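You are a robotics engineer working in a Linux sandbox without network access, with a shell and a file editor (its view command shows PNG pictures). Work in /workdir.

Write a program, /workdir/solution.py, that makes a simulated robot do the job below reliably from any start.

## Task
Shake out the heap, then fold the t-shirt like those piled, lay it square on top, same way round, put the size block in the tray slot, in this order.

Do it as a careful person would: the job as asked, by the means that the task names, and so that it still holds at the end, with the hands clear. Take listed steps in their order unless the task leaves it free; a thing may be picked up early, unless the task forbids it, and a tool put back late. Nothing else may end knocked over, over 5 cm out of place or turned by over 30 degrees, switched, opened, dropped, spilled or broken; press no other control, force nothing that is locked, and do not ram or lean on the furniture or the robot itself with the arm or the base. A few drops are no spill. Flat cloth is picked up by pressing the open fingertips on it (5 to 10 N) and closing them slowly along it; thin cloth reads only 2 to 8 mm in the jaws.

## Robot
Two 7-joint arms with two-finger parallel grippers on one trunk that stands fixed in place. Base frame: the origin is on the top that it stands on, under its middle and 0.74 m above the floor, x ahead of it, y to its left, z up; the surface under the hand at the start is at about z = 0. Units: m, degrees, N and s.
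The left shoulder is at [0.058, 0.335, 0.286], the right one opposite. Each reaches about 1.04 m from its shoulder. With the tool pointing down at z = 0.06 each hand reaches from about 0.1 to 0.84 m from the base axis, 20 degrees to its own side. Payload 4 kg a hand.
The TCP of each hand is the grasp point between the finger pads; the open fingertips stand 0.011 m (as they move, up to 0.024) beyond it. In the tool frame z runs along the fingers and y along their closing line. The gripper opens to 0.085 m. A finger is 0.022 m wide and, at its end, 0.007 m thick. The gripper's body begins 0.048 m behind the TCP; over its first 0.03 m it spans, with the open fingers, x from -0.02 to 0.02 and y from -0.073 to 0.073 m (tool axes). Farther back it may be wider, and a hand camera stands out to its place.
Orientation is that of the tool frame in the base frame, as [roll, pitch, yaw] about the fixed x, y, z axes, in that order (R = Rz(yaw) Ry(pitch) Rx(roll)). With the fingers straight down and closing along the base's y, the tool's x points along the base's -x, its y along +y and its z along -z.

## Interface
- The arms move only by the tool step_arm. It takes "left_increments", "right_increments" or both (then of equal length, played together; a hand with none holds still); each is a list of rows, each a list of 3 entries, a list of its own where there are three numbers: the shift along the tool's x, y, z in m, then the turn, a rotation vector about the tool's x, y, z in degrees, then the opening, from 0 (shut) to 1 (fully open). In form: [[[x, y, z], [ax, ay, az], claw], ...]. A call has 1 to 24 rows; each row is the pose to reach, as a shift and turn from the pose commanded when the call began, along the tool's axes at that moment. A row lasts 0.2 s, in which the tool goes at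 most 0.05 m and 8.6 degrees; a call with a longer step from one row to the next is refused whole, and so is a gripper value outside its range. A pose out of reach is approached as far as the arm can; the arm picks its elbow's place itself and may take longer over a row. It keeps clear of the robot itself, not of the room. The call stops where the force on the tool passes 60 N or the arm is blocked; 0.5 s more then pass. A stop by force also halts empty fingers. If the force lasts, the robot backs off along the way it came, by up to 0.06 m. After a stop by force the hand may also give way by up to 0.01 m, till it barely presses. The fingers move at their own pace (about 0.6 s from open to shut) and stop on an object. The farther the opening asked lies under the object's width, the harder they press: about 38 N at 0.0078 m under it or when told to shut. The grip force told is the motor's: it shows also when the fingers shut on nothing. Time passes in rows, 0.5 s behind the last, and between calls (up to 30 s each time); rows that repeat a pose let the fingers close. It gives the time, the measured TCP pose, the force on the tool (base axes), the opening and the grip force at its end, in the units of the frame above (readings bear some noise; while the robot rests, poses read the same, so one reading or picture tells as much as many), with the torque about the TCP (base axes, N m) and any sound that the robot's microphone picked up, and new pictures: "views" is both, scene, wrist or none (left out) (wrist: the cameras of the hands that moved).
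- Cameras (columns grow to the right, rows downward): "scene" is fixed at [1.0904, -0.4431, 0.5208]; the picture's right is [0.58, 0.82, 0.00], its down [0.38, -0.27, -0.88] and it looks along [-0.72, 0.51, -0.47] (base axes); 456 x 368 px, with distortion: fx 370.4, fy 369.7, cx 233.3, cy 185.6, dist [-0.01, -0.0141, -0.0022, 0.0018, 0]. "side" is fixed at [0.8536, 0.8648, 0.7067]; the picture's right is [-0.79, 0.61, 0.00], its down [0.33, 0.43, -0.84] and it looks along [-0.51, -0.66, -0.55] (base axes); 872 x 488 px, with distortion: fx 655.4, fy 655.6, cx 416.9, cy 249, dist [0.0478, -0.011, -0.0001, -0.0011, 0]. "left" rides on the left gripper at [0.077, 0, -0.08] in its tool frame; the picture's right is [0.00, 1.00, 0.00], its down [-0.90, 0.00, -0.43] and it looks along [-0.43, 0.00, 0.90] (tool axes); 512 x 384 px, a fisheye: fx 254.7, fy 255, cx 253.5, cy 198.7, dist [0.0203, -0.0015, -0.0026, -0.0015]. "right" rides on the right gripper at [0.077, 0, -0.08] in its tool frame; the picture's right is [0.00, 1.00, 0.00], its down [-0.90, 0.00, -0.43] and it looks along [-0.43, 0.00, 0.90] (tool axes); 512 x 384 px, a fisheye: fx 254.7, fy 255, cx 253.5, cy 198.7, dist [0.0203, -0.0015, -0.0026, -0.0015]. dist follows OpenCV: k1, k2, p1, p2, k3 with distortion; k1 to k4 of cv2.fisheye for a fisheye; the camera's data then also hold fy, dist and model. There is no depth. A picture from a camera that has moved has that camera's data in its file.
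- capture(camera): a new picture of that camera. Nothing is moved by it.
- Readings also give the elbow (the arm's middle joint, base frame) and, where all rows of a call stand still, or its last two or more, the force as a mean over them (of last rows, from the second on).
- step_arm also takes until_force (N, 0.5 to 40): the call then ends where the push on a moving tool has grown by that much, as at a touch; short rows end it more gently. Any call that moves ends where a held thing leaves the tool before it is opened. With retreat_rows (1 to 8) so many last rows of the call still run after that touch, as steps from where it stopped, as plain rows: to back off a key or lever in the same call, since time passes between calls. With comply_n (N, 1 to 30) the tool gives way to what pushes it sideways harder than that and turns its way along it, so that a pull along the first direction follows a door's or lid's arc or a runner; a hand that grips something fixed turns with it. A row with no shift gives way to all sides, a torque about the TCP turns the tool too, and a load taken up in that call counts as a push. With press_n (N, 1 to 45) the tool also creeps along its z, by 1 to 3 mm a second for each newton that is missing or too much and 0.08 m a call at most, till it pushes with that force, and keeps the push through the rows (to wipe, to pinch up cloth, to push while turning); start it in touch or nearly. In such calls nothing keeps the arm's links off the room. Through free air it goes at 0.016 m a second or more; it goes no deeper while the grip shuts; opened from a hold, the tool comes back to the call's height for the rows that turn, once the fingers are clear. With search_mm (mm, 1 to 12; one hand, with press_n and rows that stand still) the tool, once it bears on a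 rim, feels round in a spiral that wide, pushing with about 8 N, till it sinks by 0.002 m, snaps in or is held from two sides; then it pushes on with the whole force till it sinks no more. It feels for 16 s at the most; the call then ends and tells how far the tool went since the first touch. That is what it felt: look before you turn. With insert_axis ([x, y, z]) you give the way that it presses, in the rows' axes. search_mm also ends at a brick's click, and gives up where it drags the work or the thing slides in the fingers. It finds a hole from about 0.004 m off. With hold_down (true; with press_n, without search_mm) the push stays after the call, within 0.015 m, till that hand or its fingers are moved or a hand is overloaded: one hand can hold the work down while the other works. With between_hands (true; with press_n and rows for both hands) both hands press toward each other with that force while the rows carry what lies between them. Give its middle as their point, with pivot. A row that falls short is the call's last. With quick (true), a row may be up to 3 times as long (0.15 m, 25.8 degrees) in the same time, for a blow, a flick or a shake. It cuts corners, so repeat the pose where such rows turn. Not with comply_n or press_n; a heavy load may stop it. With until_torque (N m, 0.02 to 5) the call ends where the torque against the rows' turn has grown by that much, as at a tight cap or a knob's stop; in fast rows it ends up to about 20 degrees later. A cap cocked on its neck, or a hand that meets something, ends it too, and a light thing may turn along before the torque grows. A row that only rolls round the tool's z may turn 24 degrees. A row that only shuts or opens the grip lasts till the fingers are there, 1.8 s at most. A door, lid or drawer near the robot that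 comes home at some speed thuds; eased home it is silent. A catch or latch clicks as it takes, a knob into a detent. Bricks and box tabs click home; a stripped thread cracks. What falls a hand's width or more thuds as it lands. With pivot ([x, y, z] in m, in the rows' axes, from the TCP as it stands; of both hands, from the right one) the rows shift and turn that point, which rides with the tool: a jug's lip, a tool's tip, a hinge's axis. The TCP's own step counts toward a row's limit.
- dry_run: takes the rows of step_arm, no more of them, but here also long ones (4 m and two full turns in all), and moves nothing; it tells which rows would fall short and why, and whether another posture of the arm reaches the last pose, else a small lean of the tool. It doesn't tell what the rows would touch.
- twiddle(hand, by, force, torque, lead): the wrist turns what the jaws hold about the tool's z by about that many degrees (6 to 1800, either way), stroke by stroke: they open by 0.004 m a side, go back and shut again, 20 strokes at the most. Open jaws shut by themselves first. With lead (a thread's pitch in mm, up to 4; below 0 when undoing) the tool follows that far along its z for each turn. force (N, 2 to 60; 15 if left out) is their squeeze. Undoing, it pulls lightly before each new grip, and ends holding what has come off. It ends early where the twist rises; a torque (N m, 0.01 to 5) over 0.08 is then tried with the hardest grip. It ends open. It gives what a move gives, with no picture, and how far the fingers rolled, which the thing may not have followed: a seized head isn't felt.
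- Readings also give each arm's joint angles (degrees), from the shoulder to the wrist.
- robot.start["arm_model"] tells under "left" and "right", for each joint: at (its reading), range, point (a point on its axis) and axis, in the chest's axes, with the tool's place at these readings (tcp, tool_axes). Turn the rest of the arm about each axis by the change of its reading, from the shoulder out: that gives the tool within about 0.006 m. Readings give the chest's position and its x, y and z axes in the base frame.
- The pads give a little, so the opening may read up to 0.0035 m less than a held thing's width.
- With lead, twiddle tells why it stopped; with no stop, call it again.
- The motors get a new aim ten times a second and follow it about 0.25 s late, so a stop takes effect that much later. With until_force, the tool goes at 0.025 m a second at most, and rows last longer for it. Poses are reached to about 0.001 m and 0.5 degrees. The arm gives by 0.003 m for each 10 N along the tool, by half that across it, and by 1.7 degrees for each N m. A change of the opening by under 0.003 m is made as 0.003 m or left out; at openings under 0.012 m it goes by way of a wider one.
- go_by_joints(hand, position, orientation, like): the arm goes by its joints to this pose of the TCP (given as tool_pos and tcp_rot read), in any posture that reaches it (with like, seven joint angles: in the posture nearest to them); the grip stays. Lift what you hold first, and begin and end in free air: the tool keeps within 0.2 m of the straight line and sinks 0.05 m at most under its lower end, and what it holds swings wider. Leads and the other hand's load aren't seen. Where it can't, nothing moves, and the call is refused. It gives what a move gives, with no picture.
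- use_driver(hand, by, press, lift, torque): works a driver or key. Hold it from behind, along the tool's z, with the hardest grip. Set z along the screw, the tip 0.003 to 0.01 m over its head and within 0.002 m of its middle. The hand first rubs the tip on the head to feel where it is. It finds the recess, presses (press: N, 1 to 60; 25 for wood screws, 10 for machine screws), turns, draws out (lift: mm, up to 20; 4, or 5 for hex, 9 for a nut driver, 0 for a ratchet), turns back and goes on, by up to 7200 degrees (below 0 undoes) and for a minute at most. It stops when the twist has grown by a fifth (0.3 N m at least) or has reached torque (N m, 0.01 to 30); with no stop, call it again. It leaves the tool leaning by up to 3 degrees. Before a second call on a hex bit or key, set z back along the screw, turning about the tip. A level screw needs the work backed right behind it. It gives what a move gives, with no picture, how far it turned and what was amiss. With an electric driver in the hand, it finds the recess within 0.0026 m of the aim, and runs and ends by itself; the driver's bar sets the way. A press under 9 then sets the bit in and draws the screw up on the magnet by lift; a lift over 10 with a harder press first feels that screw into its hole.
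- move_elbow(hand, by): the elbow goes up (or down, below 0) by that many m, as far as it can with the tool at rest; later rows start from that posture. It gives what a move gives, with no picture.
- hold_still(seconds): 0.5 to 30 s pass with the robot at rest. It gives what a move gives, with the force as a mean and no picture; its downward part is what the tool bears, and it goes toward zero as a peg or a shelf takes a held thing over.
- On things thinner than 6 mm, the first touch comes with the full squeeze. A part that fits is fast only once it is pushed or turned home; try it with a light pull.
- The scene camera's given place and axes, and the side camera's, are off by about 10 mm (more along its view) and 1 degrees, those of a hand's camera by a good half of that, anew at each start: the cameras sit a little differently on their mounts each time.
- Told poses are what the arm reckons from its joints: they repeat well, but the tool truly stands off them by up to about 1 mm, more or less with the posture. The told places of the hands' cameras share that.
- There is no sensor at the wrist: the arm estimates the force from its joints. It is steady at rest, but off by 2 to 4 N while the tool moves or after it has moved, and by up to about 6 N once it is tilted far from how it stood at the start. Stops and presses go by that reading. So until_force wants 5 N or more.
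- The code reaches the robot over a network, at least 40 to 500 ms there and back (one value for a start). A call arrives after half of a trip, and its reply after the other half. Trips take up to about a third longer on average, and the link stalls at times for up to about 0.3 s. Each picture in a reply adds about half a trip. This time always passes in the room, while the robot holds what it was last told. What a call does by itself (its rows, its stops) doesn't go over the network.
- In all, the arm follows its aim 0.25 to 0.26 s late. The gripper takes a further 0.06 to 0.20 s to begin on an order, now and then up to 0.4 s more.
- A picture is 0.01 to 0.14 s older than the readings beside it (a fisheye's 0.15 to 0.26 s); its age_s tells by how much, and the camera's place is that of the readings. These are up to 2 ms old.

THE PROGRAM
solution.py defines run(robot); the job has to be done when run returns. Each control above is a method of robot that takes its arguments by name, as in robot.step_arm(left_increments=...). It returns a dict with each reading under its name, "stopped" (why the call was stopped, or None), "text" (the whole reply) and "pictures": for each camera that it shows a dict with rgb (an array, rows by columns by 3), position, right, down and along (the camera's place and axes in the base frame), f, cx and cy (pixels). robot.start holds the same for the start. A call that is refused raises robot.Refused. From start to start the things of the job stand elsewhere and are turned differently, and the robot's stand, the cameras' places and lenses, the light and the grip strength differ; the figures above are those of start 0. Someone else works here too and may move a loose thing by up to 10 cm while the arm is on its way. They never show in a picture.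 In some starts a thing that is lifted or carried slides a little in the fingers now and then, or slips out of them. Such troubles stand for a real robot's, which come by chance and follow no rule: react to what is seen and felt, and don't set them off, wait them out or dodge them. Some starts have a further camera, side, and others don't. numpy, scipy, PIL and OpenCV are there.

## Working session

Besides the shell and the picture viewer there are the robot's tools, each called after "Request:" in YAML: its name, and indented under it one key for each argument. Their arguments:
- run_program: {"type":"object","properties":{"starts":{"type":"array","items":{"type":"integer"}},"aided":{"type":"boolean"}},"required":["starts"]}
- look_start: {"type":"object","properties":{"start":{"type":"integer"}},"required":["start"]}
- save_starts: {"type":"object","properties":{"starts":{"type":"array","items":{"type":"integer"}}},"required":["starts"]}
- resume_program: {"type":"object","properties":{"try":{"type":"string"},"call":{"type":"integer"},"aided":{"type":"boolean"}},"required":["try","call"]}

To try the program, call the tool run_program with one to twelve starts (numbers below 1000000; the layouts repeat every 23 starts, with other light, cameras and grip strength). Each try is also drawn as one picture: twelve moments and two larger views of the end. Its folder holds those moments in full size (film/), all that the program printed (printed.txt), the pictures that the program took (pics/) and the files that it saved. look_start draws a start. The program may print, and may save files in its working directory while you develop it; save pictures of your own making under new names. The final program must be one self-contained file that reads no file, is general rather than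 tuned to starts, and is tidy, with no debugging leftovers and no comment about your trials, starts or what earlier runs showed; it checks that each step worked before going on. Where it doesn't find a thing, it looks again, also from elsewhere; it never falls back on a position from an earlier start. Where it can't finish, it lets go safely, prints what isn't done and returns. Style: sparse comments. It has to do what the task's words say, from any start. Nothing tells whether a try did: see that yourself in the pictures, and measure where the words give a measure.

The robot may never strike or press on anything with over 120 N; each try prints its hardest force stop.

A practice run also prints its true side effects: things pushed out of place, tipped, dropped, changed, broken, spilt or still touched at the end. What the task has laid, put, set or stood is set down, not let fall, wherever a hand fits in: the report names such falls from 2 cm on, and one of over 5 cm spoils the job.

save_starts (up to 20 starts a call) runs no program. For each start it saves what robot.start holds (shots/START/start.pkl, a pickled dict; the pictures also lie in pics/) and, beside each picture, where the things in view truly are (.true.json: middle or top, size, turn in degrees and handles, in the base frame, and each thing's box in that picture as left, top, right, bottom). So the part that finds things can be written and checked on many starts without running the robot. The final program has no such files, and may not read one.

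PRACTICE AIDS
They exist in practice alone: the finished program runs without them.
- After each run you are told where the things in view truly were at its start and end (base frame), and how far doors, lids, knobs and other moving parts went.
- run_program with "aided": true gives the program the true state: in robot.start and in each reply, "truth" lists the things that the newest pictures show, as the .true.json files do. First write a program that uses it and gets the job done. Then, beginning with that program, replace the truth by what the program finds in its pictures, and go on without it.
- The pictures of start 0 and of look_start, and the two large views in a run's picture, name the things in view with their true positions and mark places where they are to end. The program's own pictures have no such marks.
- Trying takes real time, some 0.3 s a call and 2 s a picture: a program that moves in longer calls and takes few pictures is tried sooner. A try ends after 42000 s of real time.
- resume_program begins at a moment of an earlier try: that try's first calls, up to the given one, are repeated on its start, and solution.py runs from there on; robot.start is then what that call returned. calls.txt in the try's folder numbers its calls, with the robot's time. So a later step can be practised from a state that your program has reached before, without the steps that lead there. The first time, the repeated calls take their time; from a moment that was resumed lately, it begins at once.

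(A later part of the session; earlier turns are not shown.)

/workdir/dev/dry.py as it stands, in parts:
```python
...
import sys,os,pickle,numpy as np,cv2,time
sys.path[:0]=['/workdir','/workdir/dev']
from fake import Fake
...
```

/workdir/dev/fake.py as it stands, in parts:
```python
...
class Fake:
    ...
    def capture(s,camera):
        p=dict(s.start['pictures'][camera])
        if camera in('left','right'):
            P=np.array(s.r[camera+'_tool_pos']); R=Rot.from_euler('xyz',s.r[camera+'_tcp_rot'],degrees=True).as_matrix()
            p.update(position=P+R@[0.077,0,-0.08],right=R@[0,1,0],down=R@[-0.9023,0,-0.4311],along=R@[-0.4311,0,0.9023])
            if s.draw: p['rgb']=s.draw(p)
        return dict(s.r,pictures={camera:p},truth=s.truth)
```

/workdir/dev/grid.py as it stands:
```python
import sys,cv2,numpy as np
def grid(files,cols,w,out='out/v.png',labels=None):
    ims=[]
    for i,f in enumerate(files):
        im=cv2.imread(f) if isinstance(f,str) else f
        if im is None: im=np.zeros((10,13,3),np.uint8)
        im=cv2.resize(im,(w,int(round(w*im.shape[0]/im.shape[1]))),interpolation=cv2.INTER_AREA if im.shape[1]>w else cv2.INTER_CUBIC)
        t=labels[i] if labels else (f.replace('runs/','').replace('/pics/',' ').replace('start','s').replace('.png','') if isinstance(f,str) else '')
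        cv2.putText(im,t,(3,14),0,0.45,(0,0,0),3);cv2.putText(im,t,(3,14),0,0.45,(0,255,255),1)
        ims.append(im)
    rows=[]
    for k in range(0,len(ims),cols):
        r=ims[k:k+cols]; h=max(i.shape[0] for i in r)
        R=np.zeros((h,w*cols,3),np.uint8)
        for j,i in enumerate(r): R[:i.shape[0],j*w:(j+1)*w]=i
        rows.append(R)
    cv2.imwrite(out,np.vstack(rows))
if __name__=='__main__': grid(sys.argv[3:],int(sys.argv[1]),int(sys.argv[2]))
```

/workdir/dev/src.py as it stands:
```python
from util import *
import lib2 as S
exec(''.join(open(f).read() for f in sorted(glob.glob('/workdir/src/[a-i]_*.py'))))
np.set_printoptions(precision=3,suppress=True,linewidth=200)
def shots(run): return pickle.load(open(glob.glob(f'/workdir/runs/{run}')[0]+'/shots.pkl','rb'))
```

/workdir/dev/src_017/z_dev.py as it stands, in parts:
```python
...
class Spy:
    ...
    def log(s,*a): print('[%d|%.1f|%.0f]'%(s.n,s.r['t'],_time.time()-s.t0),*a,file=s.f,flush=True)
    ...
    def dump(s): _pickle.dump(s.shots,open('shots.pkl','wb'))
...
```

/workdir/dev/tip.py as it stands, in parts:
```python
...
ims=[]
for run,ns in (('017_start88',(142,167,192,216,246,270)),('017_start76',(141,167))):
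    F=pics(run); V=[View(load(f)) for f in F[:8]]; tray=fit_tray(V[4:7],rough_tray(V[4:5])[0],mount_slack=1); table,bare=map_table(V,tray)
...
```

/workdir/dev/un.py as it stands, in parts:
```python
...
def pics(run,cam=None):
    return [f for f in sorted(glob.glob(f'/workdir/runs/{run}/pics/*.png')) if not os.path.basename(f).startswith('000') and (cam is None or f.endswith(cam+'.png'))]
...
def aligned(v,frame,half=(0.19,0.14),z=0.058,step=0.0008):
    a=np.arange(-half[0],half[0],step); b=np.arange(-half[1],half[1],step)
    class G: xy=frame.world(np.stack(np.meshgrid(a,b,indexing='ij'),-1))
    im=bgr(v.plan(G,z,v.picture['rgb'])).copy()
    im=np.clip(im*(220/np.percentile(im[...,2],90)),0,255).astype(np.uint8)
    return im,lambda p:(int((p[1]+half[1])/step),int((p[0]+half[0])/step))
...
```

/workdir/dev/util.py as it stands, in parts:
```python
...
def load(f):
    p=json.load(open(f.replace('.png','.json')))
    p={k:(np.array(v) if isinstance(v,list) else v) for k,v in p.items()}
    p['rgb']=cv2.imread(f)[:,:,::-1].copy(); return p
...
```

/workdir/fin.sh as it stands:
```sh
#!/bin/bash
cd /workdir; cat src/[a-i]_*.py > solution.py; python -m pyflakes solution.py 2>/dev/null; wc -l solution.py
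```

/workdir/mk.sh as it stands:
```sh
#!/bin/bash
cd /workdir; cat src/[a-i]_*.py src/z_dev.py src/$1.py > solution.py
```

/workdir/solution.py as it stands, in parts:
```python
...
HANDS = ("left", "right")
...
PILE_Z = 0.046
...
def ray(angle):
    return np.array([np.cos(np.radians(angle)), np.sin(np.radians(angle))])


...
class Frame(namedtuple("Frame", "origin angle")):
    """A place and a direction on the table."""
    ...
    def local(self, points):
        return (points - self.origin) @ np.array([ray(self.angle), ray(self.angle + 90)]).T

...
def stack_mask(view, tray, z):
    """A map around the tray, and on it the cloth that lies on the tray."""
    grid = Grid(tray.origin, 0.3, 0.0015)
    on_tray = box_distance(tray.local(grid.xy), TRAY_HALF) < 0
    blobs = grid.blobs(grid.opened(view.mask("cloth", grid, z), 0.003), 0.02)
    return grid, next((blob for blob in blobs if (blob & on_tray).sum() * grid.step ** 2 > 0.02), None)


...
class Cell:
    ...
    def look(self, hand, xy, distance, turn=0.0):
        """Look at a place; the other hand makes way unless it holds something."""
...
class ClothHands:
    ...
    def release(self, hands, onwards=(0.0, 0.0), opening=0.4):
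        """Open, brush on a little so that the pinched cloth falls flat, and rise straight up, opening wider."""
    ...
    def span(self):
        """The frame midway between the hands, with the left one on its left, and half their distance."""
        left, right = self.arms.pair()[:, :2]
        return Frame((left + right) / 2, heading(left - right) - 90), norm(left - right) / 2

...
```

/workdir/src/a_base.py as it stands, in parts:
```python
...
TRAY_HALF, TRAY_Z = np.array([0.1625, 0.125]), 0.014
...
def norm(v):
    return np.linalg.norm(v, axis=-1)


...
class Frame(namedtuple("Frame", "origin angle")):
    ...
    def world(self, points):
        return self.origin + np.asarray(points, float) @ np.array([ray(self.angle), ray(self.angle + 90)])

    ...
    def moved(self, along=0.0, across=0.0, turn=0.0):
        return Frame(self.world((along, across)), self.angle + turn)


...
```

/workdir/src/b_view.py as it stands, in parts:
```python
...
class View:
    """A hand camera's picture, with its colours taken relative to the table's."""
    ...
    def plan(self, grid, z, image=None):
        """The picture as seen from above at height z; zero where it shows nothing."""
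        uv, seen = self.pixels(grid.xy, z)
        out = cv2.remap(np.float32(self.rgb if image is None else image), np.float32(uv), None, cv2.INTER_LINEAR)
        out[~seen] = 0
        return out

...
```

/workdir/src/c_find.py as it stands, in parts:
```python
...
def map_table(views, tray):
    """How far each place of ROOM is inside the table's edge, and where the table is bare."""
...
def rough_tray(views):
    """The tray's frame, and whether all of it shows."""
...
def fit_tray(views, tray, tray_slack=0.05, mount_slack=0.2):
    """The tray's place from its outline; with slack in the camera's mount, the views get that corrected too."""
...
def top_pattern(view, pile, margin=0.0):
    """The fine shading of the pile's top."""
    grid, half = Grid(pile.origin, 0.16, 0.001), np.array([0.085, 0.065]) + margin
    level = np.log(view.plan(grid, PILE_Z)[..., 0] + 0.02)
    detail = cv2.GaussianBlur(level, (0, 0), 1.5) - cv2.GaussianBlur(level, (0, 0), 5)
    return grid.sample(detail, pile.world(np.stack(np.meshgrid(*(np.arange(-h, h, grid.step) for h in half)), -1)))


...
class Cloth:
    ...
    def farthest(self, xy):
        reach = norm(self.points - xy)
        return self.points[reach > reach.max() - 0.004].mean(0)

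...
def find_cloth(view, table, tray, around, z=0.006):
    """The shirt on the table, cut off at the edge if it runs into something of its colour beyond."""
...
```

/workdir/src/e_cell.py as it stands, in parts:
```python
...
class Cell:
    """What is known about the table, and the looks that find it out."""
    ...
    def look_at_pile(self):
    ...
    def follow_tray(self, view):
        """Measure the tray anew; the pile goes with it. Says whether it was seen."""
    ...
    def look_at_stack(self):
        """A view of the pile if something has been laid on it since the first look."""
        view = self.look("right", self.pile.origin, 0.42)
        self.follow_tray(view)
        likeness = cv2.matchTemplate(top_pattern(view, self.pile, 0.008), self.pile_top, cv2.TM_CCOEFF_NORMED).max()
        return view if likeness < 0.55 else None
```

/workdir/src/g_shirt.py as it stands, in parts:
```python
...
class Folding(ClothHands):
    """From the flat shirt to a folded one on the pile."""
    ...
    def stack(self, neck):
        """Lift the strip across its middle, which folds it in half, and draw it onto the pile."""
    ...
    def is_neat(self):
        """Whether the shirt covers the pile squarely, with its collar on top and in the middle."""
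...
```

View /workdir/out/v.png

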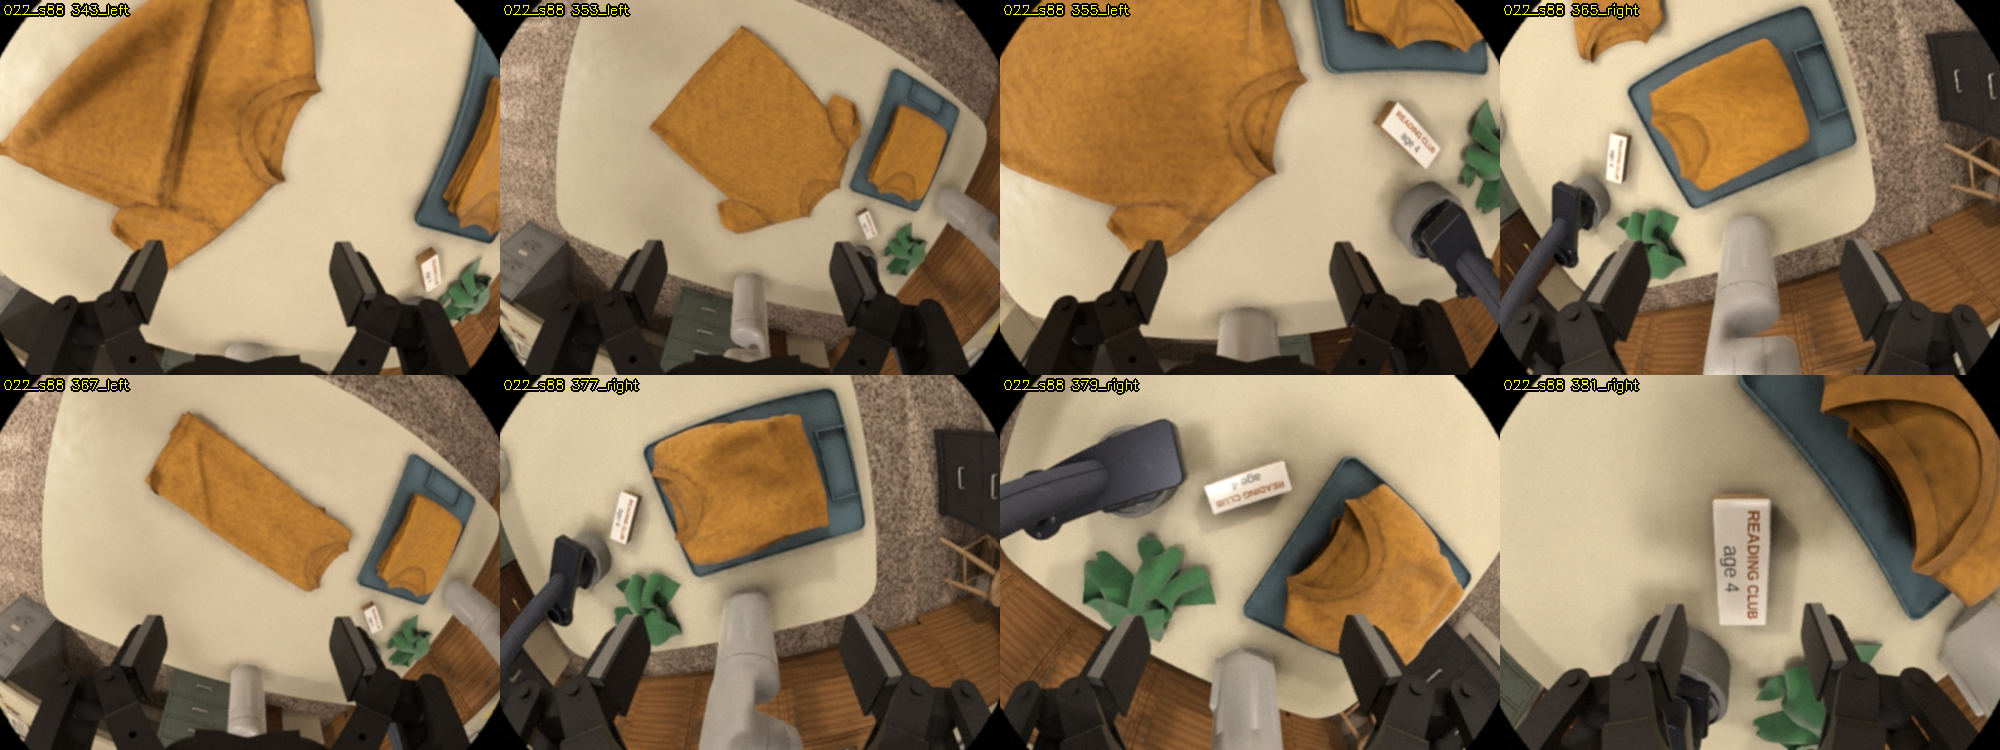

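```bash
cd /workdir; cat > dev/trl.py <<'EOF'
from un import *
from multiprocessing import Pool
num=lambda f:int(os.path.basename(f)[:3])
def one(run):
    F=pics(run); V=[View(load(f)) for f in F[:8]]; tray=fit_tray(V[4:7],rough_tray(V[4:5])[0],mount_slack=1); table,bare=map_table(V,tray)
    lane=max(tray.world(TRAY_HALF*[(1,1),(1,-1),(-1,1),(-1,-1)])[:,1].max()+0.27,0); out=[]
    k=[i for i,f in enumerate(F) if i>8 and f.endswith('right.png')][0]
    for f in F[k:k+3]:
        v=View(load(f)); 
        class G: xy=np.stack(np.meshgrid(np.arange(0.72,0.15,-0.003),lane+np.arange(0.36,-0.36,-0.003),indexing='ij'),-1)
        out.append(bgr(v.plan(G,0.006,v.picture['rgb'])))
    c=find_cloth(View(load(F[k+1])),table,tray,np.array([0.41,lane])); h=np.array([0.4,lane-0.25])
    return '%s %.2f %.2f'%(run[4:],lane,norm(c.farthest(h)-h)),np.vstack(out[1:])
if __name__=='__main__':
    runs=[r.split('/')[-1] for p in sys.argv[1:] for r in sorted(glob.glob(f'/workdir/runs/{p}_start*')) if not r.endswith('017_start78')]
    R=Pool(2).map(one,runs); grid([r[1] for r in R],8,240,labels=[r[0] for r in R])
EOF
python dev/trl.py 013 017
cat > dev/n22.py <<'EOF'
from un import *
run='022_start88'; R=[f for f in sorted(glob.glob(f'/workdir/runs/{run}/pics/*right.png'))]
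views=[View(load(f)) for f in R[2:5]]; tray=fit_tray(views,rough_tray(views[:1])[0],mount_slack=1); mount=views[0].mount
c=types.SimpleNamespace(tray=tray,arms=None); P=f'/workdir/runs/{run}/pics/'
c.look=lambda *a:View(load(P+'365_right.png'),mount); v=Cell.look_at_pile(c); c.pile_top=top_pattern(v,c.pile)
c.look=lambda *a:View(load(P+'377_right.png'),mount); c.follow_tray=lambda v:Cell.follow_tray(c,v); c.look_at_stack=lambda:Cell.look_at_stack(c)
def tr(f,e,a):
    if f.f_code.co_name!='is_neat': return None
    if e=='return': L=f.f_locals; print(a,'overhang',np.round(L['overhang']*1000).ravel(),'size',np.round((L['high']-L['low'])*1000),'pile',np.round(c.pile_size*1000),'fill',round(L['fill'],3),'collar',round(L['collar'],4))
    return tr
F=Folding(c); sys.settrace(tr); F.is_neat(); sys.settrace(None)
ims=[]
for f in ('365_right.png','377_right.png'):
    im,px=aligned(View(load(P+f),mount),c.pile.moved(0.005),half=(0.15,0.13),z=0.058 if f[1]=='7' else 0.042); cv2.rectangle(im,px((-0.1145,-0.0945)),px((0.1145,0.0945)),(255,255,255),1); ims.append(im)
ims+= [cv2.imread(P+'367_left.png')[30:310,130:380], cv2.imread(sorted(glob.glob(f'/workdir/runs/{run}/film/*.png'))[-1])]
grid(ims,4,480,out='out/w.png')
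EOF
python dev/n22.py
```

```text
False overhang [ 1. 20. 13.  2.] size [233. 203.] pile [218. 180.] fill 0.866 collar 0.0205
```

View /workdir/out/v.png

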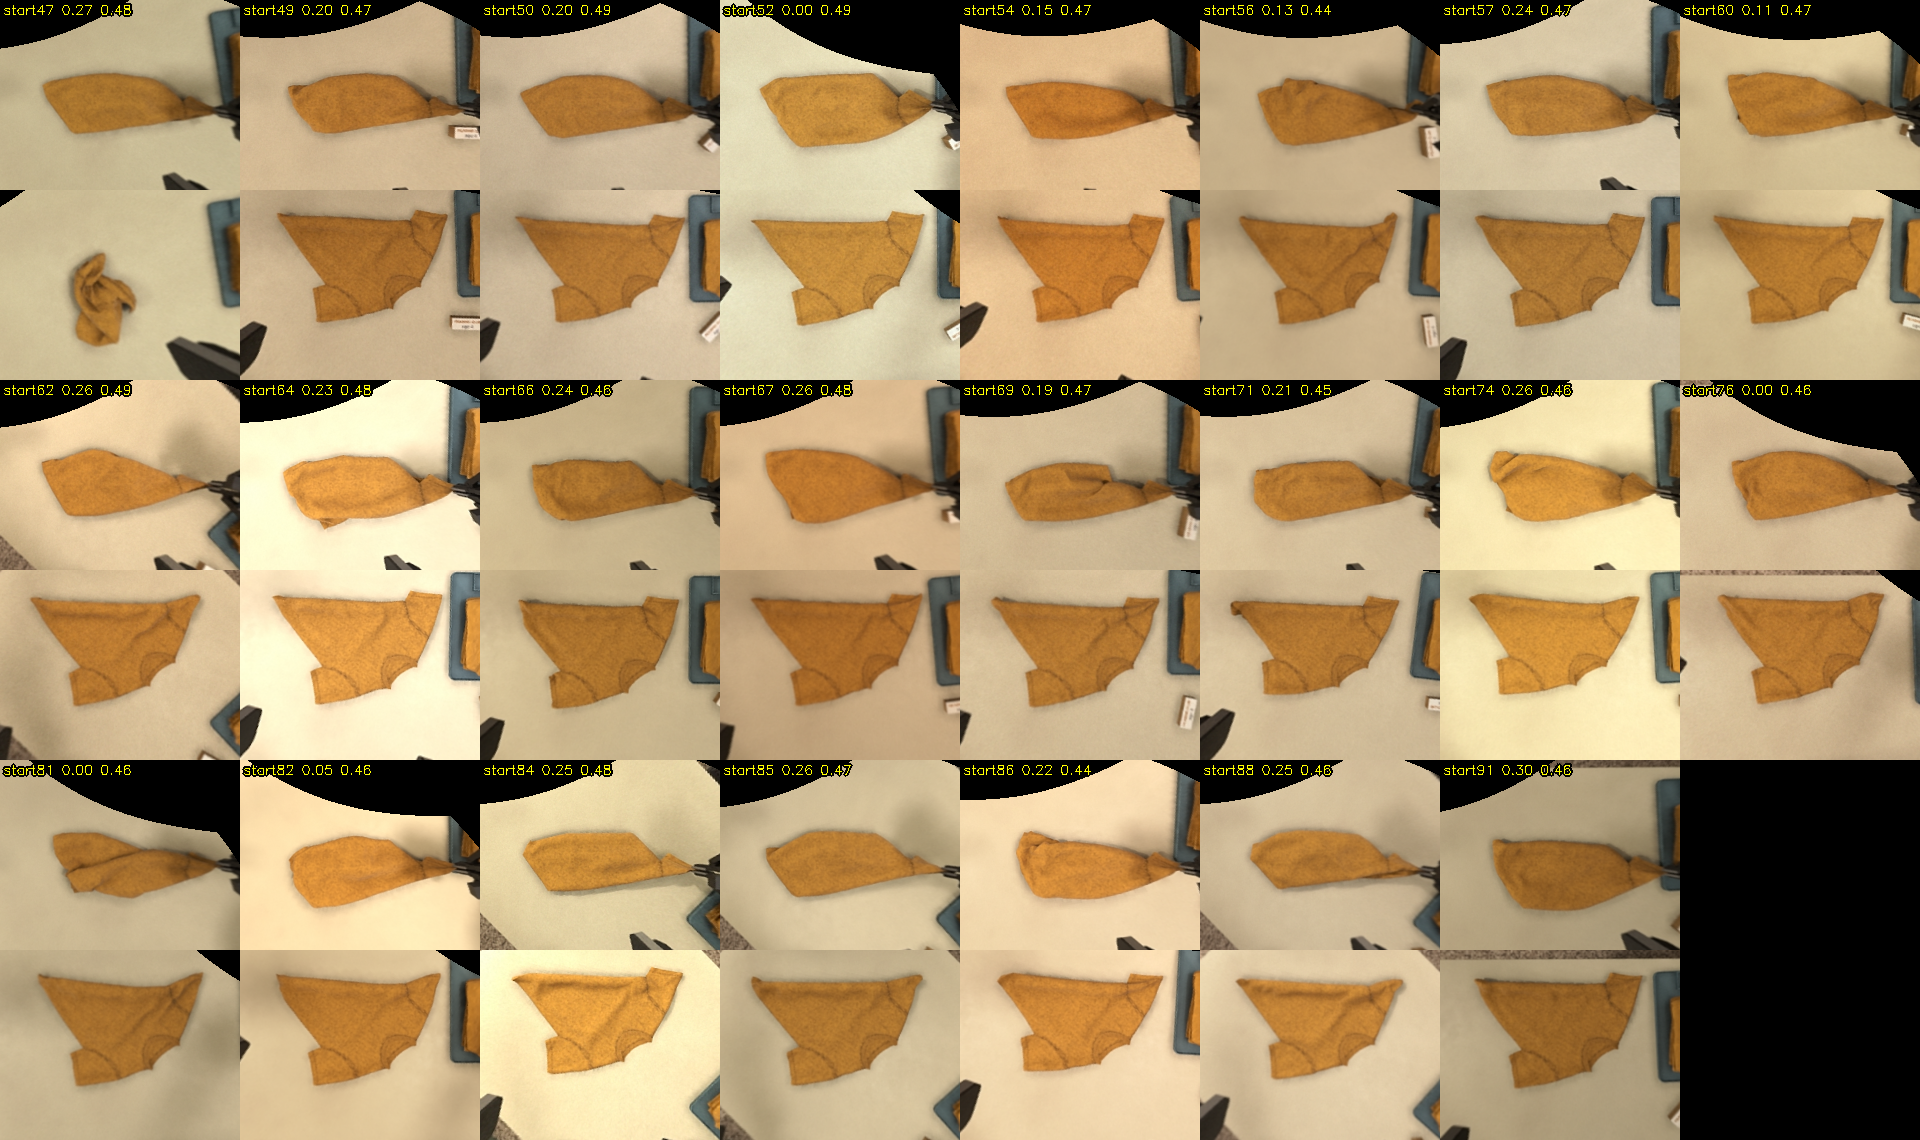

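View /workdir/out/w.png

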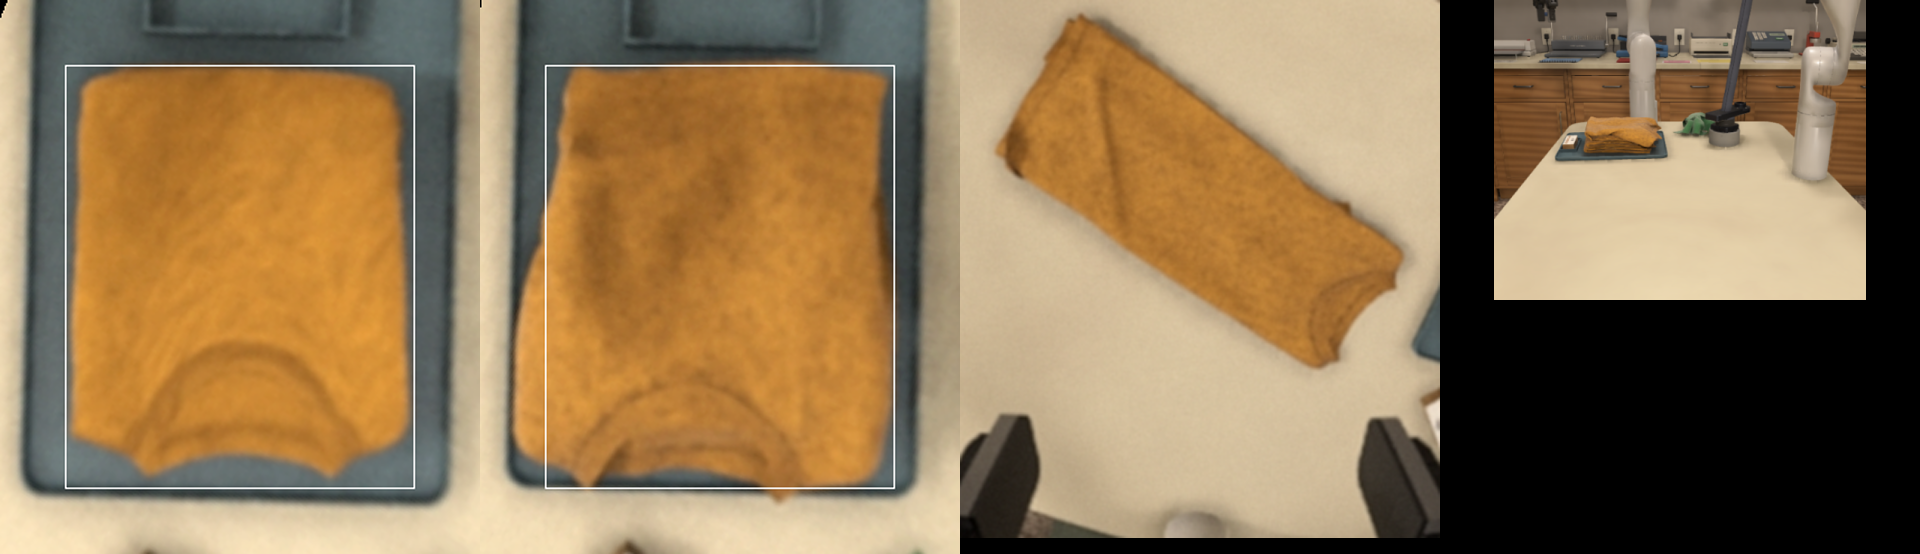

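```bash
cd /workdir; sed -n 62,78p runs/017_start88/calls.txt; python - <<'EOF'
import sys; sys.path.insert(0,'/workdir/dev')
from un import *
run='017_start88'; R=pics(run,'right'); views=[View(load(f)) for f in R[2:5]]; tray=fit_tray(views,rough_tray(views[:1])[0],mount_slack=1); mount=views[0].mount
c=types.SimpleNamespace(tray=tray,arms=None); c.look=lambda *a:View(load(f'/workdir/runs/{run}/pics/084_right.png'),mount); Cell.look_at_pile(c)
np.set_printoptions(precision=5); print(repr(c.tray),repr(c.pile),c.pile_size,mount.tolist())
open('/workdir/dev/mkst.sh','w').write(f'''#!/bin/bash
cd /workdir; cat > src/x7.py <<EOT

def run(robot):
    spy=Spy(robot); cell=Cell(spy); spy.arms=cell.arms; arms=cell.arms
    cell.tray=Frame(np.array({c.tray.origin.tolist()}),{c.tray.angle}); cell.pile=Frame(np.array({c.pile.origin.tolist()}),{c.pile.angle})
    cell.mount['right']=np.array({mount.tolist()}); self=Folding(cell)
    def shots(cs=('scene','right')):
        for c in cs: spy.capture(camera=c)
    try:
        last, length = self.cell.pile.moved(-0.082, 0, 180), self.FOLDED - self.IN_PADS + 0.014
        first, z = last.moved(-length - 0.02), PILE_Z + length + 0.02
        start, half = self.span()
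        $1
        self.release(HANDS, 0.02 * ray(last.angle), 0.35)
        view=cell.look('right',cell.pile.origin,0.42); cell.follow_tray(view)
        g,m=stack_mask(view,cell.tray,PILE_Z+0.012); loc=cell.pile.local(g.xy[m])
        E=np.array([[f(loc[np.abs(loc[:,0]-x)<0.012,1]) for f in (np.min,np.max)] for x in (-0.085,0,0.08)])
        print('mid',np.round(E.mean(1)*1000),'w',np.round(np.diff(E)[:,0]*1000),'x',loc[:,0].min().round(3),loc[:,0].max().round(3))
    except Exception:
        spy.log(_tb.format_exc()); print('EXC')
    spy.dump()
EOT
./mk.sh x7
''')
EOF
chmod +x dev/mkst.sh; dev/mkst.sh "self.carry([(start, 0.1), (start, z)], half + 0.002, 0.8, self.ROLL); shots(); self.carry([(first, z)] * 3, half + 0.002, 1.0, self.ROLL); shots(); self.carry([(first.moved(0.02), z - 0.025), (last, PILE_Z + 0.025)], half + 0.002, 0.6, self.ROLL); shots()"; tail -22 solution.py
```

```text
62 153.9 s step_arm
63 156.2 s step_arm
64 159.5 s step_arm
65 159.7 s capture
66 163.2 s step_arm
67 163.4 s capture
68 167.6 s step_arm
69 168.6 s step_arm
70 177.5 s step_arm
71 179.8 s step_arm
72 184.4 s step_arm
73 188.7 s step_arm
74 190.9 s step_arm
75 194.3 s step_arm
76 194.5 s capture
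77 196.6 s step_arm
78 197.5 s step_arm
Frame(origin=array([ 0.27731, -0.22576]), angle=np.float64(319.06599804501343)) Frame(origin=array([ 0.26035, -0.20665]), angle=141.34019470214844) [0.2195  0.18015] [0.0009740531056419966, 0.0057499790657694, 0.009266205753598261, 0.002944141231668096, 0.008122302379244812, 0.0021309972978155547]
    return min(STARTS,key=lambda k:np.abs(np.array(STARTS[k])-p).sum())
STARTS= {0: [0.4202, 0.6242, 0.3153], 1: [0.4425, 0.5938, 0.2784], 2: [0.4624, 0.5318, 0.3555], 3: [0.3779, 0.4682, 0.3587], 4: [0.4295, 0.618, 0.3079], 5: [0.3978, 0.504, 0.2855], 6: [0.4101, 0.2081, 0.3095], 7: [0.4567, 0.0523, 0.3743], 8: [0.4461, 0.4774, 0.3491], 9: [0.4457, 0.441, 0.2718], 10: [0.4974, 0.4381, 0.2675], 11: [0.3979, 0.4256, 0.3387], 12: [0.4529, 0.0787, 0.3181], 13: [0.5007, 0.2119, 0.2717], 14: [0.4436, 0.4398, 0.3303], 15: [0.4, 0.4824, 0.3402], 16: [0.3844, 0.4951, 0.3615], 17: [0.4144, 0.6281, 0.2821], 18: [0.3609, 0.4555, 0.3503], 19: [0.4901, 0.4232, 0.3024], 20: [0.3685, 0.5077, 0.3395], 21: [0.4018, 0.4884, 0.2966], 22: [0.4994, 0.5185, 0.3106], 23: [0.4718, 0.4886, 0.3033], 24: [0.4215, 0.6237, 0.2968], 25: [0.411, 0.4879, 0.2919], 26: [0.5025, 0.5768, 0.2779], 27: [0.4324, 0.4541, 0.3694], 28: [0.451, 0.6019, 0.3016], 29: [0.4368, 0.1439, 0.3098], 30: [0.4565, 0.0513, 0.375], 31: [0.4295, 0.3334, 0.273], 32: [0.4598, 0.4262, 0.3708], 33: [0.4288, 0.4571, 0.3425], 34: [0.4906, 0.56, 0.3103], 35: [0.4522, 0.0832, 0.3242], 36: [0.457, 0.2947, 0.3615], 37: [0.523, 0.5482, 0.2676], 38: [0.4474, 0.4395, 0.3557], 39: [0.4003, 0.4823, 0.3202]}

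def run(robot):
    spy=Spy(robot); cell=Cell(spy); spy.arms=cell.arms; arms=cell.arms
    cell.tray=Frame(np.array([0.2773096538945797, -0.22576369698267723]),319.06599804501343); cell.pile=Frame(np.array([0.26035232543945314, -0.20664784240722656]),141.34019470214844)
    cell.mount['right']=np.array([0.0009740531056419966, 0.0057499790657694, 0.009266205753598261, 0.002944141231668096, 0.008122302379244812, 0.0021309972978155547]); self=Folding(cell)
    def shots(cs=('scene','right')):
        for c in cs: spy.capture(camera=c)
    try:
        last, length = self.cell.pile.moved(-0.082, 0, 180), self.FOLDED - self.IN_PADS + 0.014
        first, z = last.moved(-length - 0.02), PILE_Z + length + 0.02
        start, half = self.span()
        self.carry([(start, 0.1), (start, z)], half + 0.002, 0.8, self.ROLL); shots(); self.carry([(first, z)] * 3, half + 0.002, 1.0, self.ROLL); shots(); self.carry([(first.moved(0.02), z - 0.025), (last, PILE_Z + 0.025)], half + 0.002, 0.6, self.ROLL); shots()
        self.release(HANDS, 0.02 * ray(last.angle), 0.35)
        view=cell.look('right',cell.pile.origin,0.42); cell.follow_tray(view)
        g,m=stack_mask(view,cell.tray,PILE_Z+0.012); loc=cell.pile.local(g.xy[m])
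        E=np.array([[f(loc[np.abs(loc[:,0]-x)<0.012,1]) for f in (np.min,np.max)] for x in (-0.085,0,0.08)])
        print('mid',np.round(E.mean(1)*1000),'w',np.round(np.diff(E)[:,0]*1000),'x',loc[:,0].min().round(3),loc[:,0].max().round(3))
    except Exception:
        spy.log(_tb.format_exc()); print('EXC')
    spy.dump()
```

Request:
resume_program:
  try: "017_start88"
  call: 70

```text
start 88: the program ran to its end; ended at 197 s after 12 calls; force stops 0; side effects: none; picture: runs/023_start88/film.png
truly, at the start (base frame, m): orange club t-shirt middle [0.601, 0.476, 0.034], its own corners (two of the hem, then the upper outer ends) [[0.562, 0.419, 0.002], [0.594, 0.465, 0.001], [0.694, 0.446, 0.001], [0.5, 0.474, 0.005]], the middle of its top edge [0.658, 0.548, 0.002], 21% lying open; size block middle [0.116, -0.049, 0.011], turned -173.0 degrees; tray slot top [0.378, -0.313, 0.004], turned 49.0 degrees; folded orange club t-shirt middle [0.257, -0.203, 0.035], turned 50.0 degrees; folded orange club t-shirt middle [0.258, -0.211, 0.014], turned 47.0 degrees; shirt tray middle [0.277, -0.225, 0.007], turned 49.0 degrees
truly, at the end (base frame, m): orange club t-shirt middle [0.26, -0.212, 0.064], its own corners (two of the hem, then the upper outer ends) [[0.188, -0.205, 0.058], [0.215, -0.16, 0.056], [0.214, -0.191, 0.057], [0.234, -0.144, 0.073]], the middle of its top edge [0.178, -0.142, 0.051], 27% lying open; size block middle [0.116, -0.049, 0.011], turned -173.0 degrees; tray slot top [0.378, -0.313, 0.004], turned 49.0 degrees; folded orange club t-shirt middle [0.257, -0.203, 0.035], turned 50.0 degrees; folded orange club t-shirt middle [0.258, -0.211, 0.014], turned 47.0 degrees; shirt tray middle [0.277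, -0.225, 0.007], turned 49.0 degrees; green cloth middle [-0.051, -0.161, 0.021], its own corners [[-0.017, -0.076, 0.023], [0.044, -0.194, 0.003], [-0.012, -0.166, 0.043], [-0.108, -0.086, 0.001]], 30% lying open
mid [ 2.  8. 10.] w [177. 189. 194.] x -0.11 0.117
```

```bash
cd /workdir; dev/mkst.sh "self.carry([(start, 0.1), (start, z)], half + 0.002, 0.8, self.ROLL); shots(); self.carry([(first, z)] * 9, half + 0.002, 0.5, self.ROLL); shots(); self.carry([(first.moved(0.02), z - 0.025), (last, PILE_Z + 0.025)], half + 0.002, 0.4, self.ROLL); shots()"
```

```text
(no output)
```

Request:
resume_program:
  try: "017_start88"
  call: 70

```text
start 88: the program ran to its end; ended at 202 s after 13 calls; force stops 0; side effects: none; picture: runs/024_start88/film.png
truly, at the start (base frame, m): orange club t-shirt middle [0.601, 0.476, 0.034], its own corners (two of the hem, then the upper outer ends) [[0.562, 0.419, 0.002], [0.594, 0.465, 0.001], [0.694, 0.446, 0.001], [0.5, 0.474, 0.005]], the middle of its top edge [0.658, 0.548, 0.002], 21% lying open; size block middle [0.116, -0.049, 0.011], turned -173.0 degrees; tray slot top [0.378, -0.313, 0.004], turned 49.0 degrees; folded orange club t-shirt middle [0.257, -0.203, 0.035], turned 50.0 degrees; folded orange club t-shirt middle [0.258, -0.211, 0.014], turned 47.0 degrees; shirt tray middle [0.277, -0.225, 0.007], turned 49.0 degrees
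truly, at the end (base frame, m): orange club t-shirt middle [0.26, -0.214, 0.064], its own corners (two of the hem, then the upper outer ends) [[0.189, -0.208, 0.061], [0.221, -0.16, 0.054], [0.215, -0.191, 0.053], [0.231, -0.148, 0.069]], the middle of its top edge [0.174, -0.147, 0.052], 27% lying open; size block middle [0.116, -0.049, 0.011], turned -173.0 degrees; tray slot top [0.378, -0.313, 0.004], turned 49.0 degrees; folded orange club t-shirt middle [0.257, -0.203, 0.035], turned 50.0 degrees; folded orange club t-shirt middle [0.258, -0.211, 0.014], turned 47.0 degrees; shirt tray middle [0.277, -0.225, 0.007], turned 49.0 degrees; green cloth middle [-0.051, -0.161, 0.021], its own corners [[-0.017, -0.076, 0.023], [0.044, -0.194, 0.003], [-0.012, -0.166, 0.043], [-0.108, -0.086, 0.001]], 30% lying open
mid [ 3. 11. 10.] w [178. 193. 197.] x -0.111 0.12
```

```bash
cd /workdir; grep -hv capture runs/02[34]_start88/log.txt | cut -c1-200; python dev/grid.py 4 480 $(ls runs/023_start88/pics/*scene.png) $(ls runs/023_start88/pics/*right.png | tail -1) $(ls runs/024_start88/pics/*scene.png) $(ls runs/024_start88/pics/*right.png | tail -1) $(ls runs/023_start88/pics/*right.png | head -3) 
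```

```text
[1|179.8|81]  carry<<module> (8)   
       l [0.461, 0.185, 0.273, -59.8, 10.865, -18.668, 0.0] F [0.8, -2.3, 0.0] w 0.0064 j [39, 7, 37, 107, -27, 58, -110]
       r [0.523, 0.083, 0.269, -60.163, -11.622, 18.927, 0.0] F [-0.4, 0.8, 0.1] w 0.0067 j [31, 45, 2, 47, -24, 90, 91]
[4|185.0|303]  carry<<module> (13)   
       l [0.182, -0.067, 0.272, -129.303, -13.568, -17.325, 0.0] F [-0.9, 0.4, 1.7] w 0.0061 j [64, 9, 9, 103, -25, 63, -95]
       r [0.109, -0.162, 0.274, -129.529, 20.146, 2.112, 0.0] F [2.5, 0.8, 1.1] w 0.0067 j [35, -31, -41, 125, -1, 71, -22]
[7|190.1|474]  carry<<module> (17)   
       l [0.361, -0.211, 0.07, -130.402, -13.963, -17.137, 0.0] F [-2.3, -0.2, 0.1] w 0.0061 j [54, 50, 10, 74, -35, 58, -78]
       r [0.287, -0.304, 0.071, -130.813, -0.229, 20.068, 0.0] F [1.6, 1.8, 1.7] w 0.0067 j [-21, 20, 1, 141, -37, 32, 105]
[10|193.0|570]  release<<module> (5)   
       l [0.376, -0.223, 0.135, -130.766, -13.665, -16.871, 0.0] F [-1.0, 1.1, 0.3] w 0.0513 j [54, 48, 11, 65, -33, 68, -84]
       r [0.302, -0.317, 0.135, -130.84, -0.075, 19.937, 0.0] F [0.9, -0.1, 0.5] w 0.0516 j [-19, 10, 5, 133, -26, 48, 92]
[11|197.1|594]  look<<module> (10) {'quick': True}  
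       l [0.359, 0.68, 0.359, -150.1, -0.124, -0.186, 0.6] F [0.3, 0.3, 2.2] w 0.0853 j [-23, 23, 44, 68, -16, 95, 34]
       r [0.242, -0.218, 0.316, -148.3, 0.033, 0.138, 0.6] F [2.2, 1.6, 1.1] w 0.0853 j [-3, -15, -24, 111, -6, 82, 12]
[1|179.8|79]  carry<<module> (8)   
       l [0.461, 0.186, 0.272, -60.181, 10.923, -18.866, 0.0] F [0.6, -2.4, 0.2] w 0.0064 j [38, 7, 37, 107, -27, 58, -110]
       r [0.523, 0.083, 0.268, -60.244, -11.579, 18.723, 0.0] F [-0.6, 0.2, 0.1] w 0.0067 j [31, 45, 2, 46, -24, 90, 91]
[4|186.9|289]  carry<<module> (24)   
       l [0.184, -0.069, 0.273, -129.402, -13.661, -17.379, 0.0] F [-1.9, 0.6, 0.2] w 0.0061 j [66, 9, 12, 103, -26, 64, -94]
       r [0.11, -0.163, 0.275, -129.754, 20.231, 2.617, 0.0] F [2.5, 1.2, 0.3] w 0.0067 j [59, -24, -32, 126, 8, 72, -42]
[5|188.6|357]  carry<<module> (5)   
       l [0.182, -0.068, 0.274, -130.286, -13.531, -16.847, 0.0] F [-1.6, 0.8, -0.1] w 0.0061 j [67, 10, 12, 102, -25, 64, -94]
       r [0.108, -0.162, 0.276, -130.154, 20.249, 2.476, 0.0] F [1.6, -0.7, -1.0] w 0.0067 j [59, -23, -33, 125, 8, 72, -42]
[8|194.9|565]  carry<<module> (24)   
       l [0.361, -0.212, 0.071, -130.363, -13.806, -17.27, 0.0] F [-1.0, 1.2, 1.3] w 0.0061 j [54, 50, 10, 74, -35, 58, -78]
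       r [0.287, -0.307, 0.072, -130.65, -0.335, 19.298, 0.0] F [1.7, 0.0, 0.5] w 0.0067 j [4, 21, 32, 142, -47, 40, 118]
[11|197.6|665]  release<<module> (5)   
       l [0.376, -0.224, 0.135, -130.344, -13.663, -17.26, 0.0] F [-1.1, 1.2, -0.4] w 0.0513 j [54, 48, 11, 65, -33, 67, -84]
       r [0.302, -0.319, 0.135, -130.638, -0.27, 19.372, 0.0] F [1.4, 0.2, 0.5] w 0.0508 j [9, 11, 37, 134, -31, 51, 99]
[12|201.2|686]  look<<module> (10) {'quick': True}  
       l [0.364, 0.68, 0.359, -150.3, -0.087, -0.05, 0.6] F [-1.0, 0.4, 1.1] w 0.0853 j [-23, 24, 43, 68, -16, 95, 33]
       r [0.241, -0.218, 0.316, -148.1, -0.053, 0.085, 0.6] F [0.1, -0.8, 0.8] w 0.0847 j [29, -14, -2, 112, 0, 82, 2]
```

View /workdir/out/v.png

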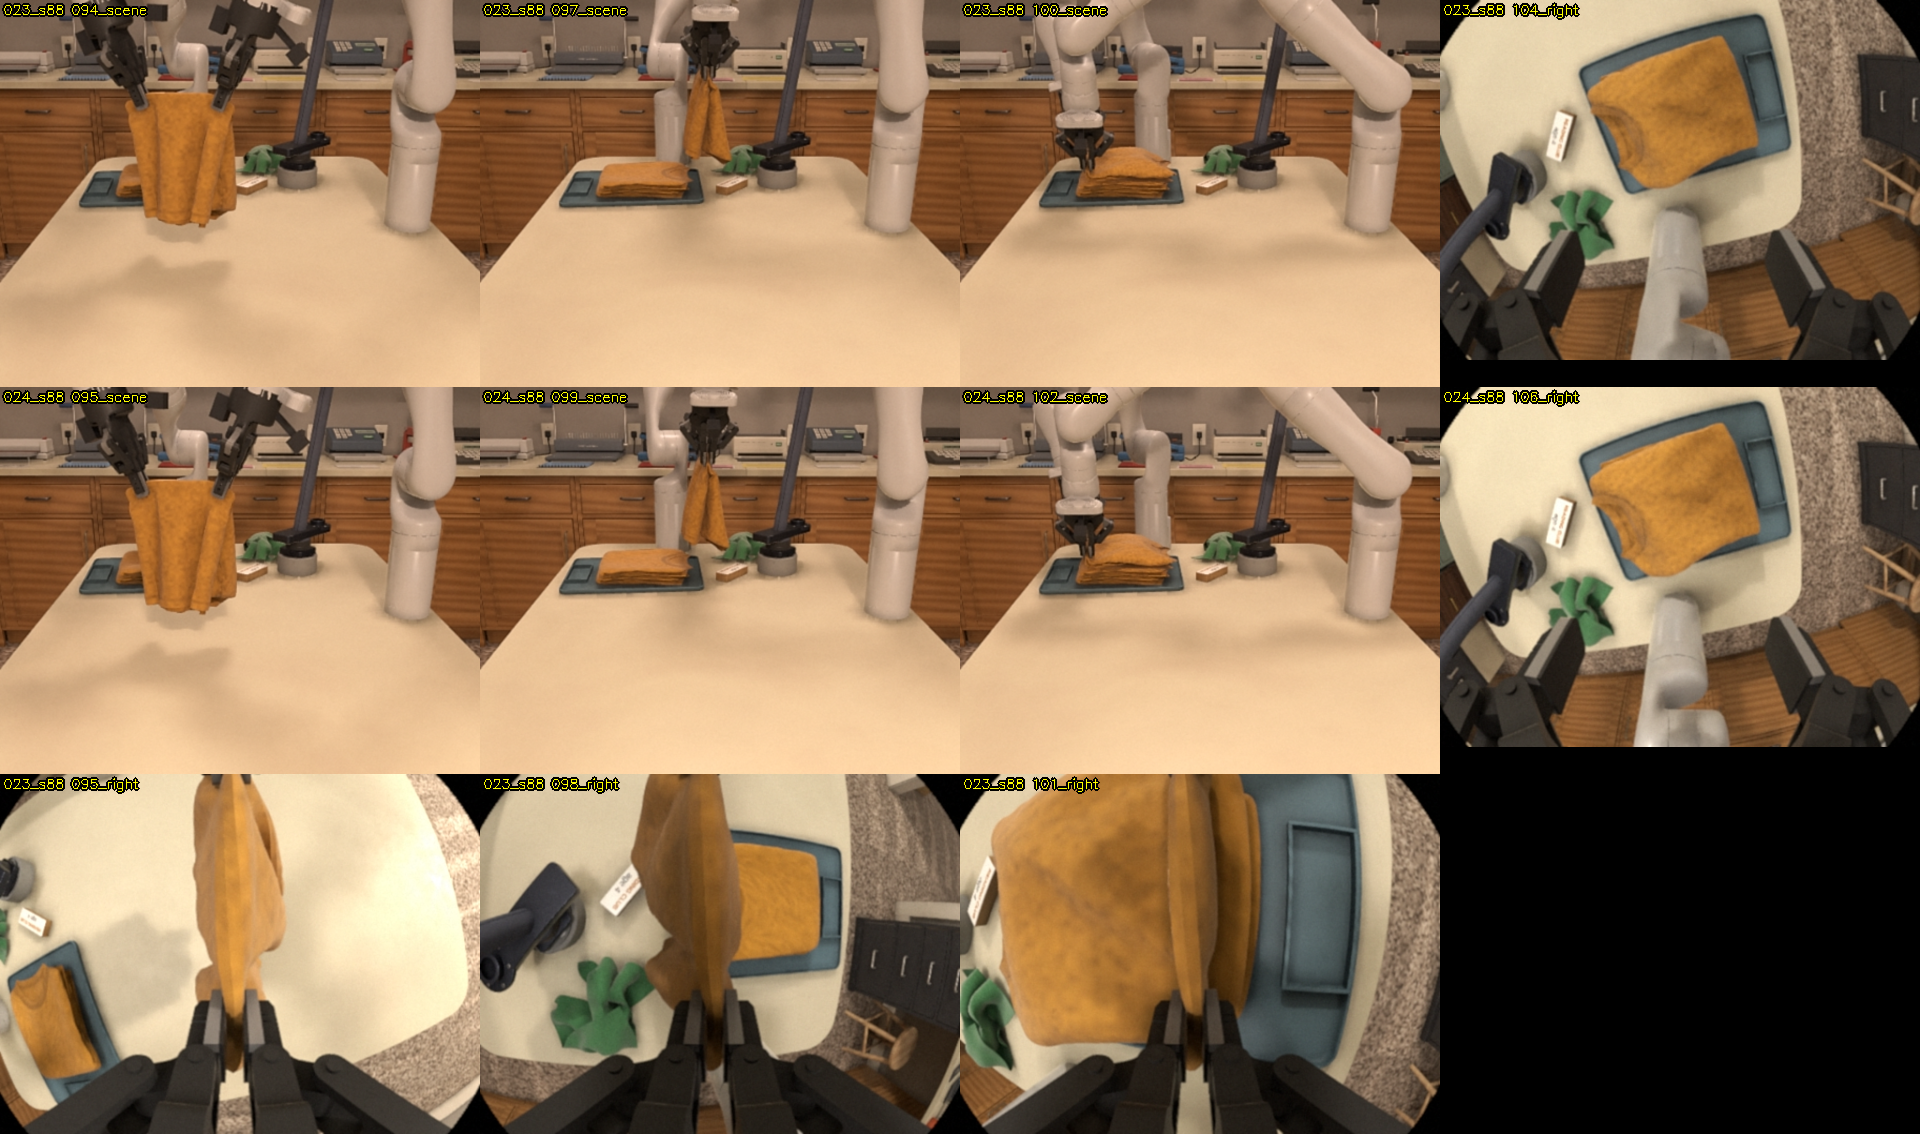

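```bash
cd /workdir; ./fin.sh; cat dev/hm.py; cat dev/ends.py; cat dev/hm2.py | head -50
```

```text
1212 solution.py
from un import *
def heights(views,frame,zs,half=(0.14,0.12),step=0.001,win=9):
    a=np.arange(-half[0],half[0],step); b=np.arange(-half[1],half[1],step)
    class G: xy=frame.world(np.stack(np.meshgrid(a,b,indexing='ij'),-1))
    L=[np.log(cv2.GaussianBlur(v.picture['rgb'].astype(np.float32).sum(-1),(0,0),0.6)+5) for v in views]
    C=[v.colour('cloth') for v in views]
    S=[]
    g=lambda x,s:cv2.GaussianBlur(x,(0,0),s)
    for z in zs:
        P=[];M=[]
        for v,l,c in zip(views,L,C):
            m=np.float32(cv2.erode(np.uint8(v.plan(G,z,c)>0.9),np.ones((5,5)))); p=v.plan(G,z,l)
            h=(g(p*m,1.2)/(g(m,1.2)+1e-4)-g(p*m,4)/(g(m,4)+1e-4))*m
            P.append(h/np.sqrt(g(h*h,win)+1e-7)); M.append(m)
        s=sum(g(P[i]*P[j],win) for i in range(len(P)) for j in range(i)); S.append(s)
    S=np.array(S); H=np.array(zs)[S.argmax(0)]
    return ndimage.median_filter(H,9),S.max(0),views[0].plan(G,np.median(zs),C[0])>0.5
def show(H,m,lo,hi):
    im=cv2.applyColorMap(np.uint8(np.clip((H-lo)/(hi-lo),0,1)*255),cv2.COLORMAP_TURBO); im[~m]=0; return im
if __name__=='__main__':
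    ims=[];lab=[]
    for k in sys.argv[2:]:
        run=f'{sys.argv[1]}_start{k}'; c,mount,after=replay(run); Folding(c).is_neat()
        if len(ims)<1:
            H,q,m=heights([View(load(f),mount) for f in pics(run,'right')[2:6]],c.pile,np.arange(0.02,0.065,0.001))
            mm=ndimage.binary_erosion(m,iterations=12); print('pile',np.percentile(H[mm],[5,25,50,75,95])-0.025,np.median(q[mm]))
            ims.append(show(H-0.025,m,0,0.05)); lab.append('pile')
        H,q,m=heights([View(load(f),mount) for f in after],c.pile,np.arange(0.048,0.1,0.001))
        mm=ndimage.binary_erosion(m,iterations=12); print(k,np.percentile(H[mm],[5,25,50,75,95])-0.046,np.median(q[mm]))
        ims.append(show(H-0.046,m,0,0.05)); lab.append(k)
    grid(ims,7,270,labels=lab)
from un import *
ims=[];lab=[]
for k in sys.argv[2:]:
    run=f'{sys.argv[1]}_start{k}'; c,mount,after=replay(run)
    f=sorted(glob.glob(f'/workdir/runs/{run}/film/*.png'))[-1]; im=cv2.imread(f)
    p=load(f'/workdir/runs/{run}/pics/000_scene.png'); s=im.shape[1]/p['rgb'].shape[1]
    v=np.r_[c.pile.origin,0.045]-p['position']; u=np.array([v@p['right'],v@p['down']])/(v@p['along'])*p['f']+(p['cx'],p['cy']); u*=s
    r=0.19/(v@p['along'])*p['f']*s; z=480/(2*r)
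    ims.append(cv2.warpAffine(im,np.array([[z,0,240-z*u[0]],[0,z,160-z*u[1]]]),(480,320),flags=cv2.INTER_CUBIC)); lab.append(k)
grid(ims,4,480,labels=lab)
from hm import *
ims=[];lab=[]
for k in sys.argv[2:]:
    run=f'{sys.argv[1]}_start{k}'; c,mount,after=replay(run)
    L=pics(run,'left'); R=pics(run,'right'); num=lambda f:int(os.path.basename(f)[:3])
    v=View(load(L[2])); fit_tray([v],c.tray,tray_slack=0.001,mount_slack=1)
    l=View(load(L[-1]),v.mount); r=View(load([f for f in R if num(f)<num(L[-1])][-1]),mount)
    cl=find_cloth(l,np.ones(ROOM.xy.shape[:2]),c.tray,l.picture['position'][:2],0.008); box,size=box_around(cl.points)
    box=Frame(box.origin,nearest(box.angle,200,180))
    H,q,m=heights([l,r],box,np.arange(0.0,0.035,0.001),half=(0.24,0.11),win=10)
    mm=ndimage.binary_erosion(m,iterations=12); print(k,np.percentile(H[mm],[5,25,50,75,95]),np.median(q[mm]))
    im,px=aligned(l,box,half=(0.24,0.11),z=0.01,step=0.001)
    ims.append(np.hstack([im,show(H,m,0,0.035)[:im.shape[0],:im.shape[1]]])); lab.append(k)
grid(ims,6,320,labels=lab)
```

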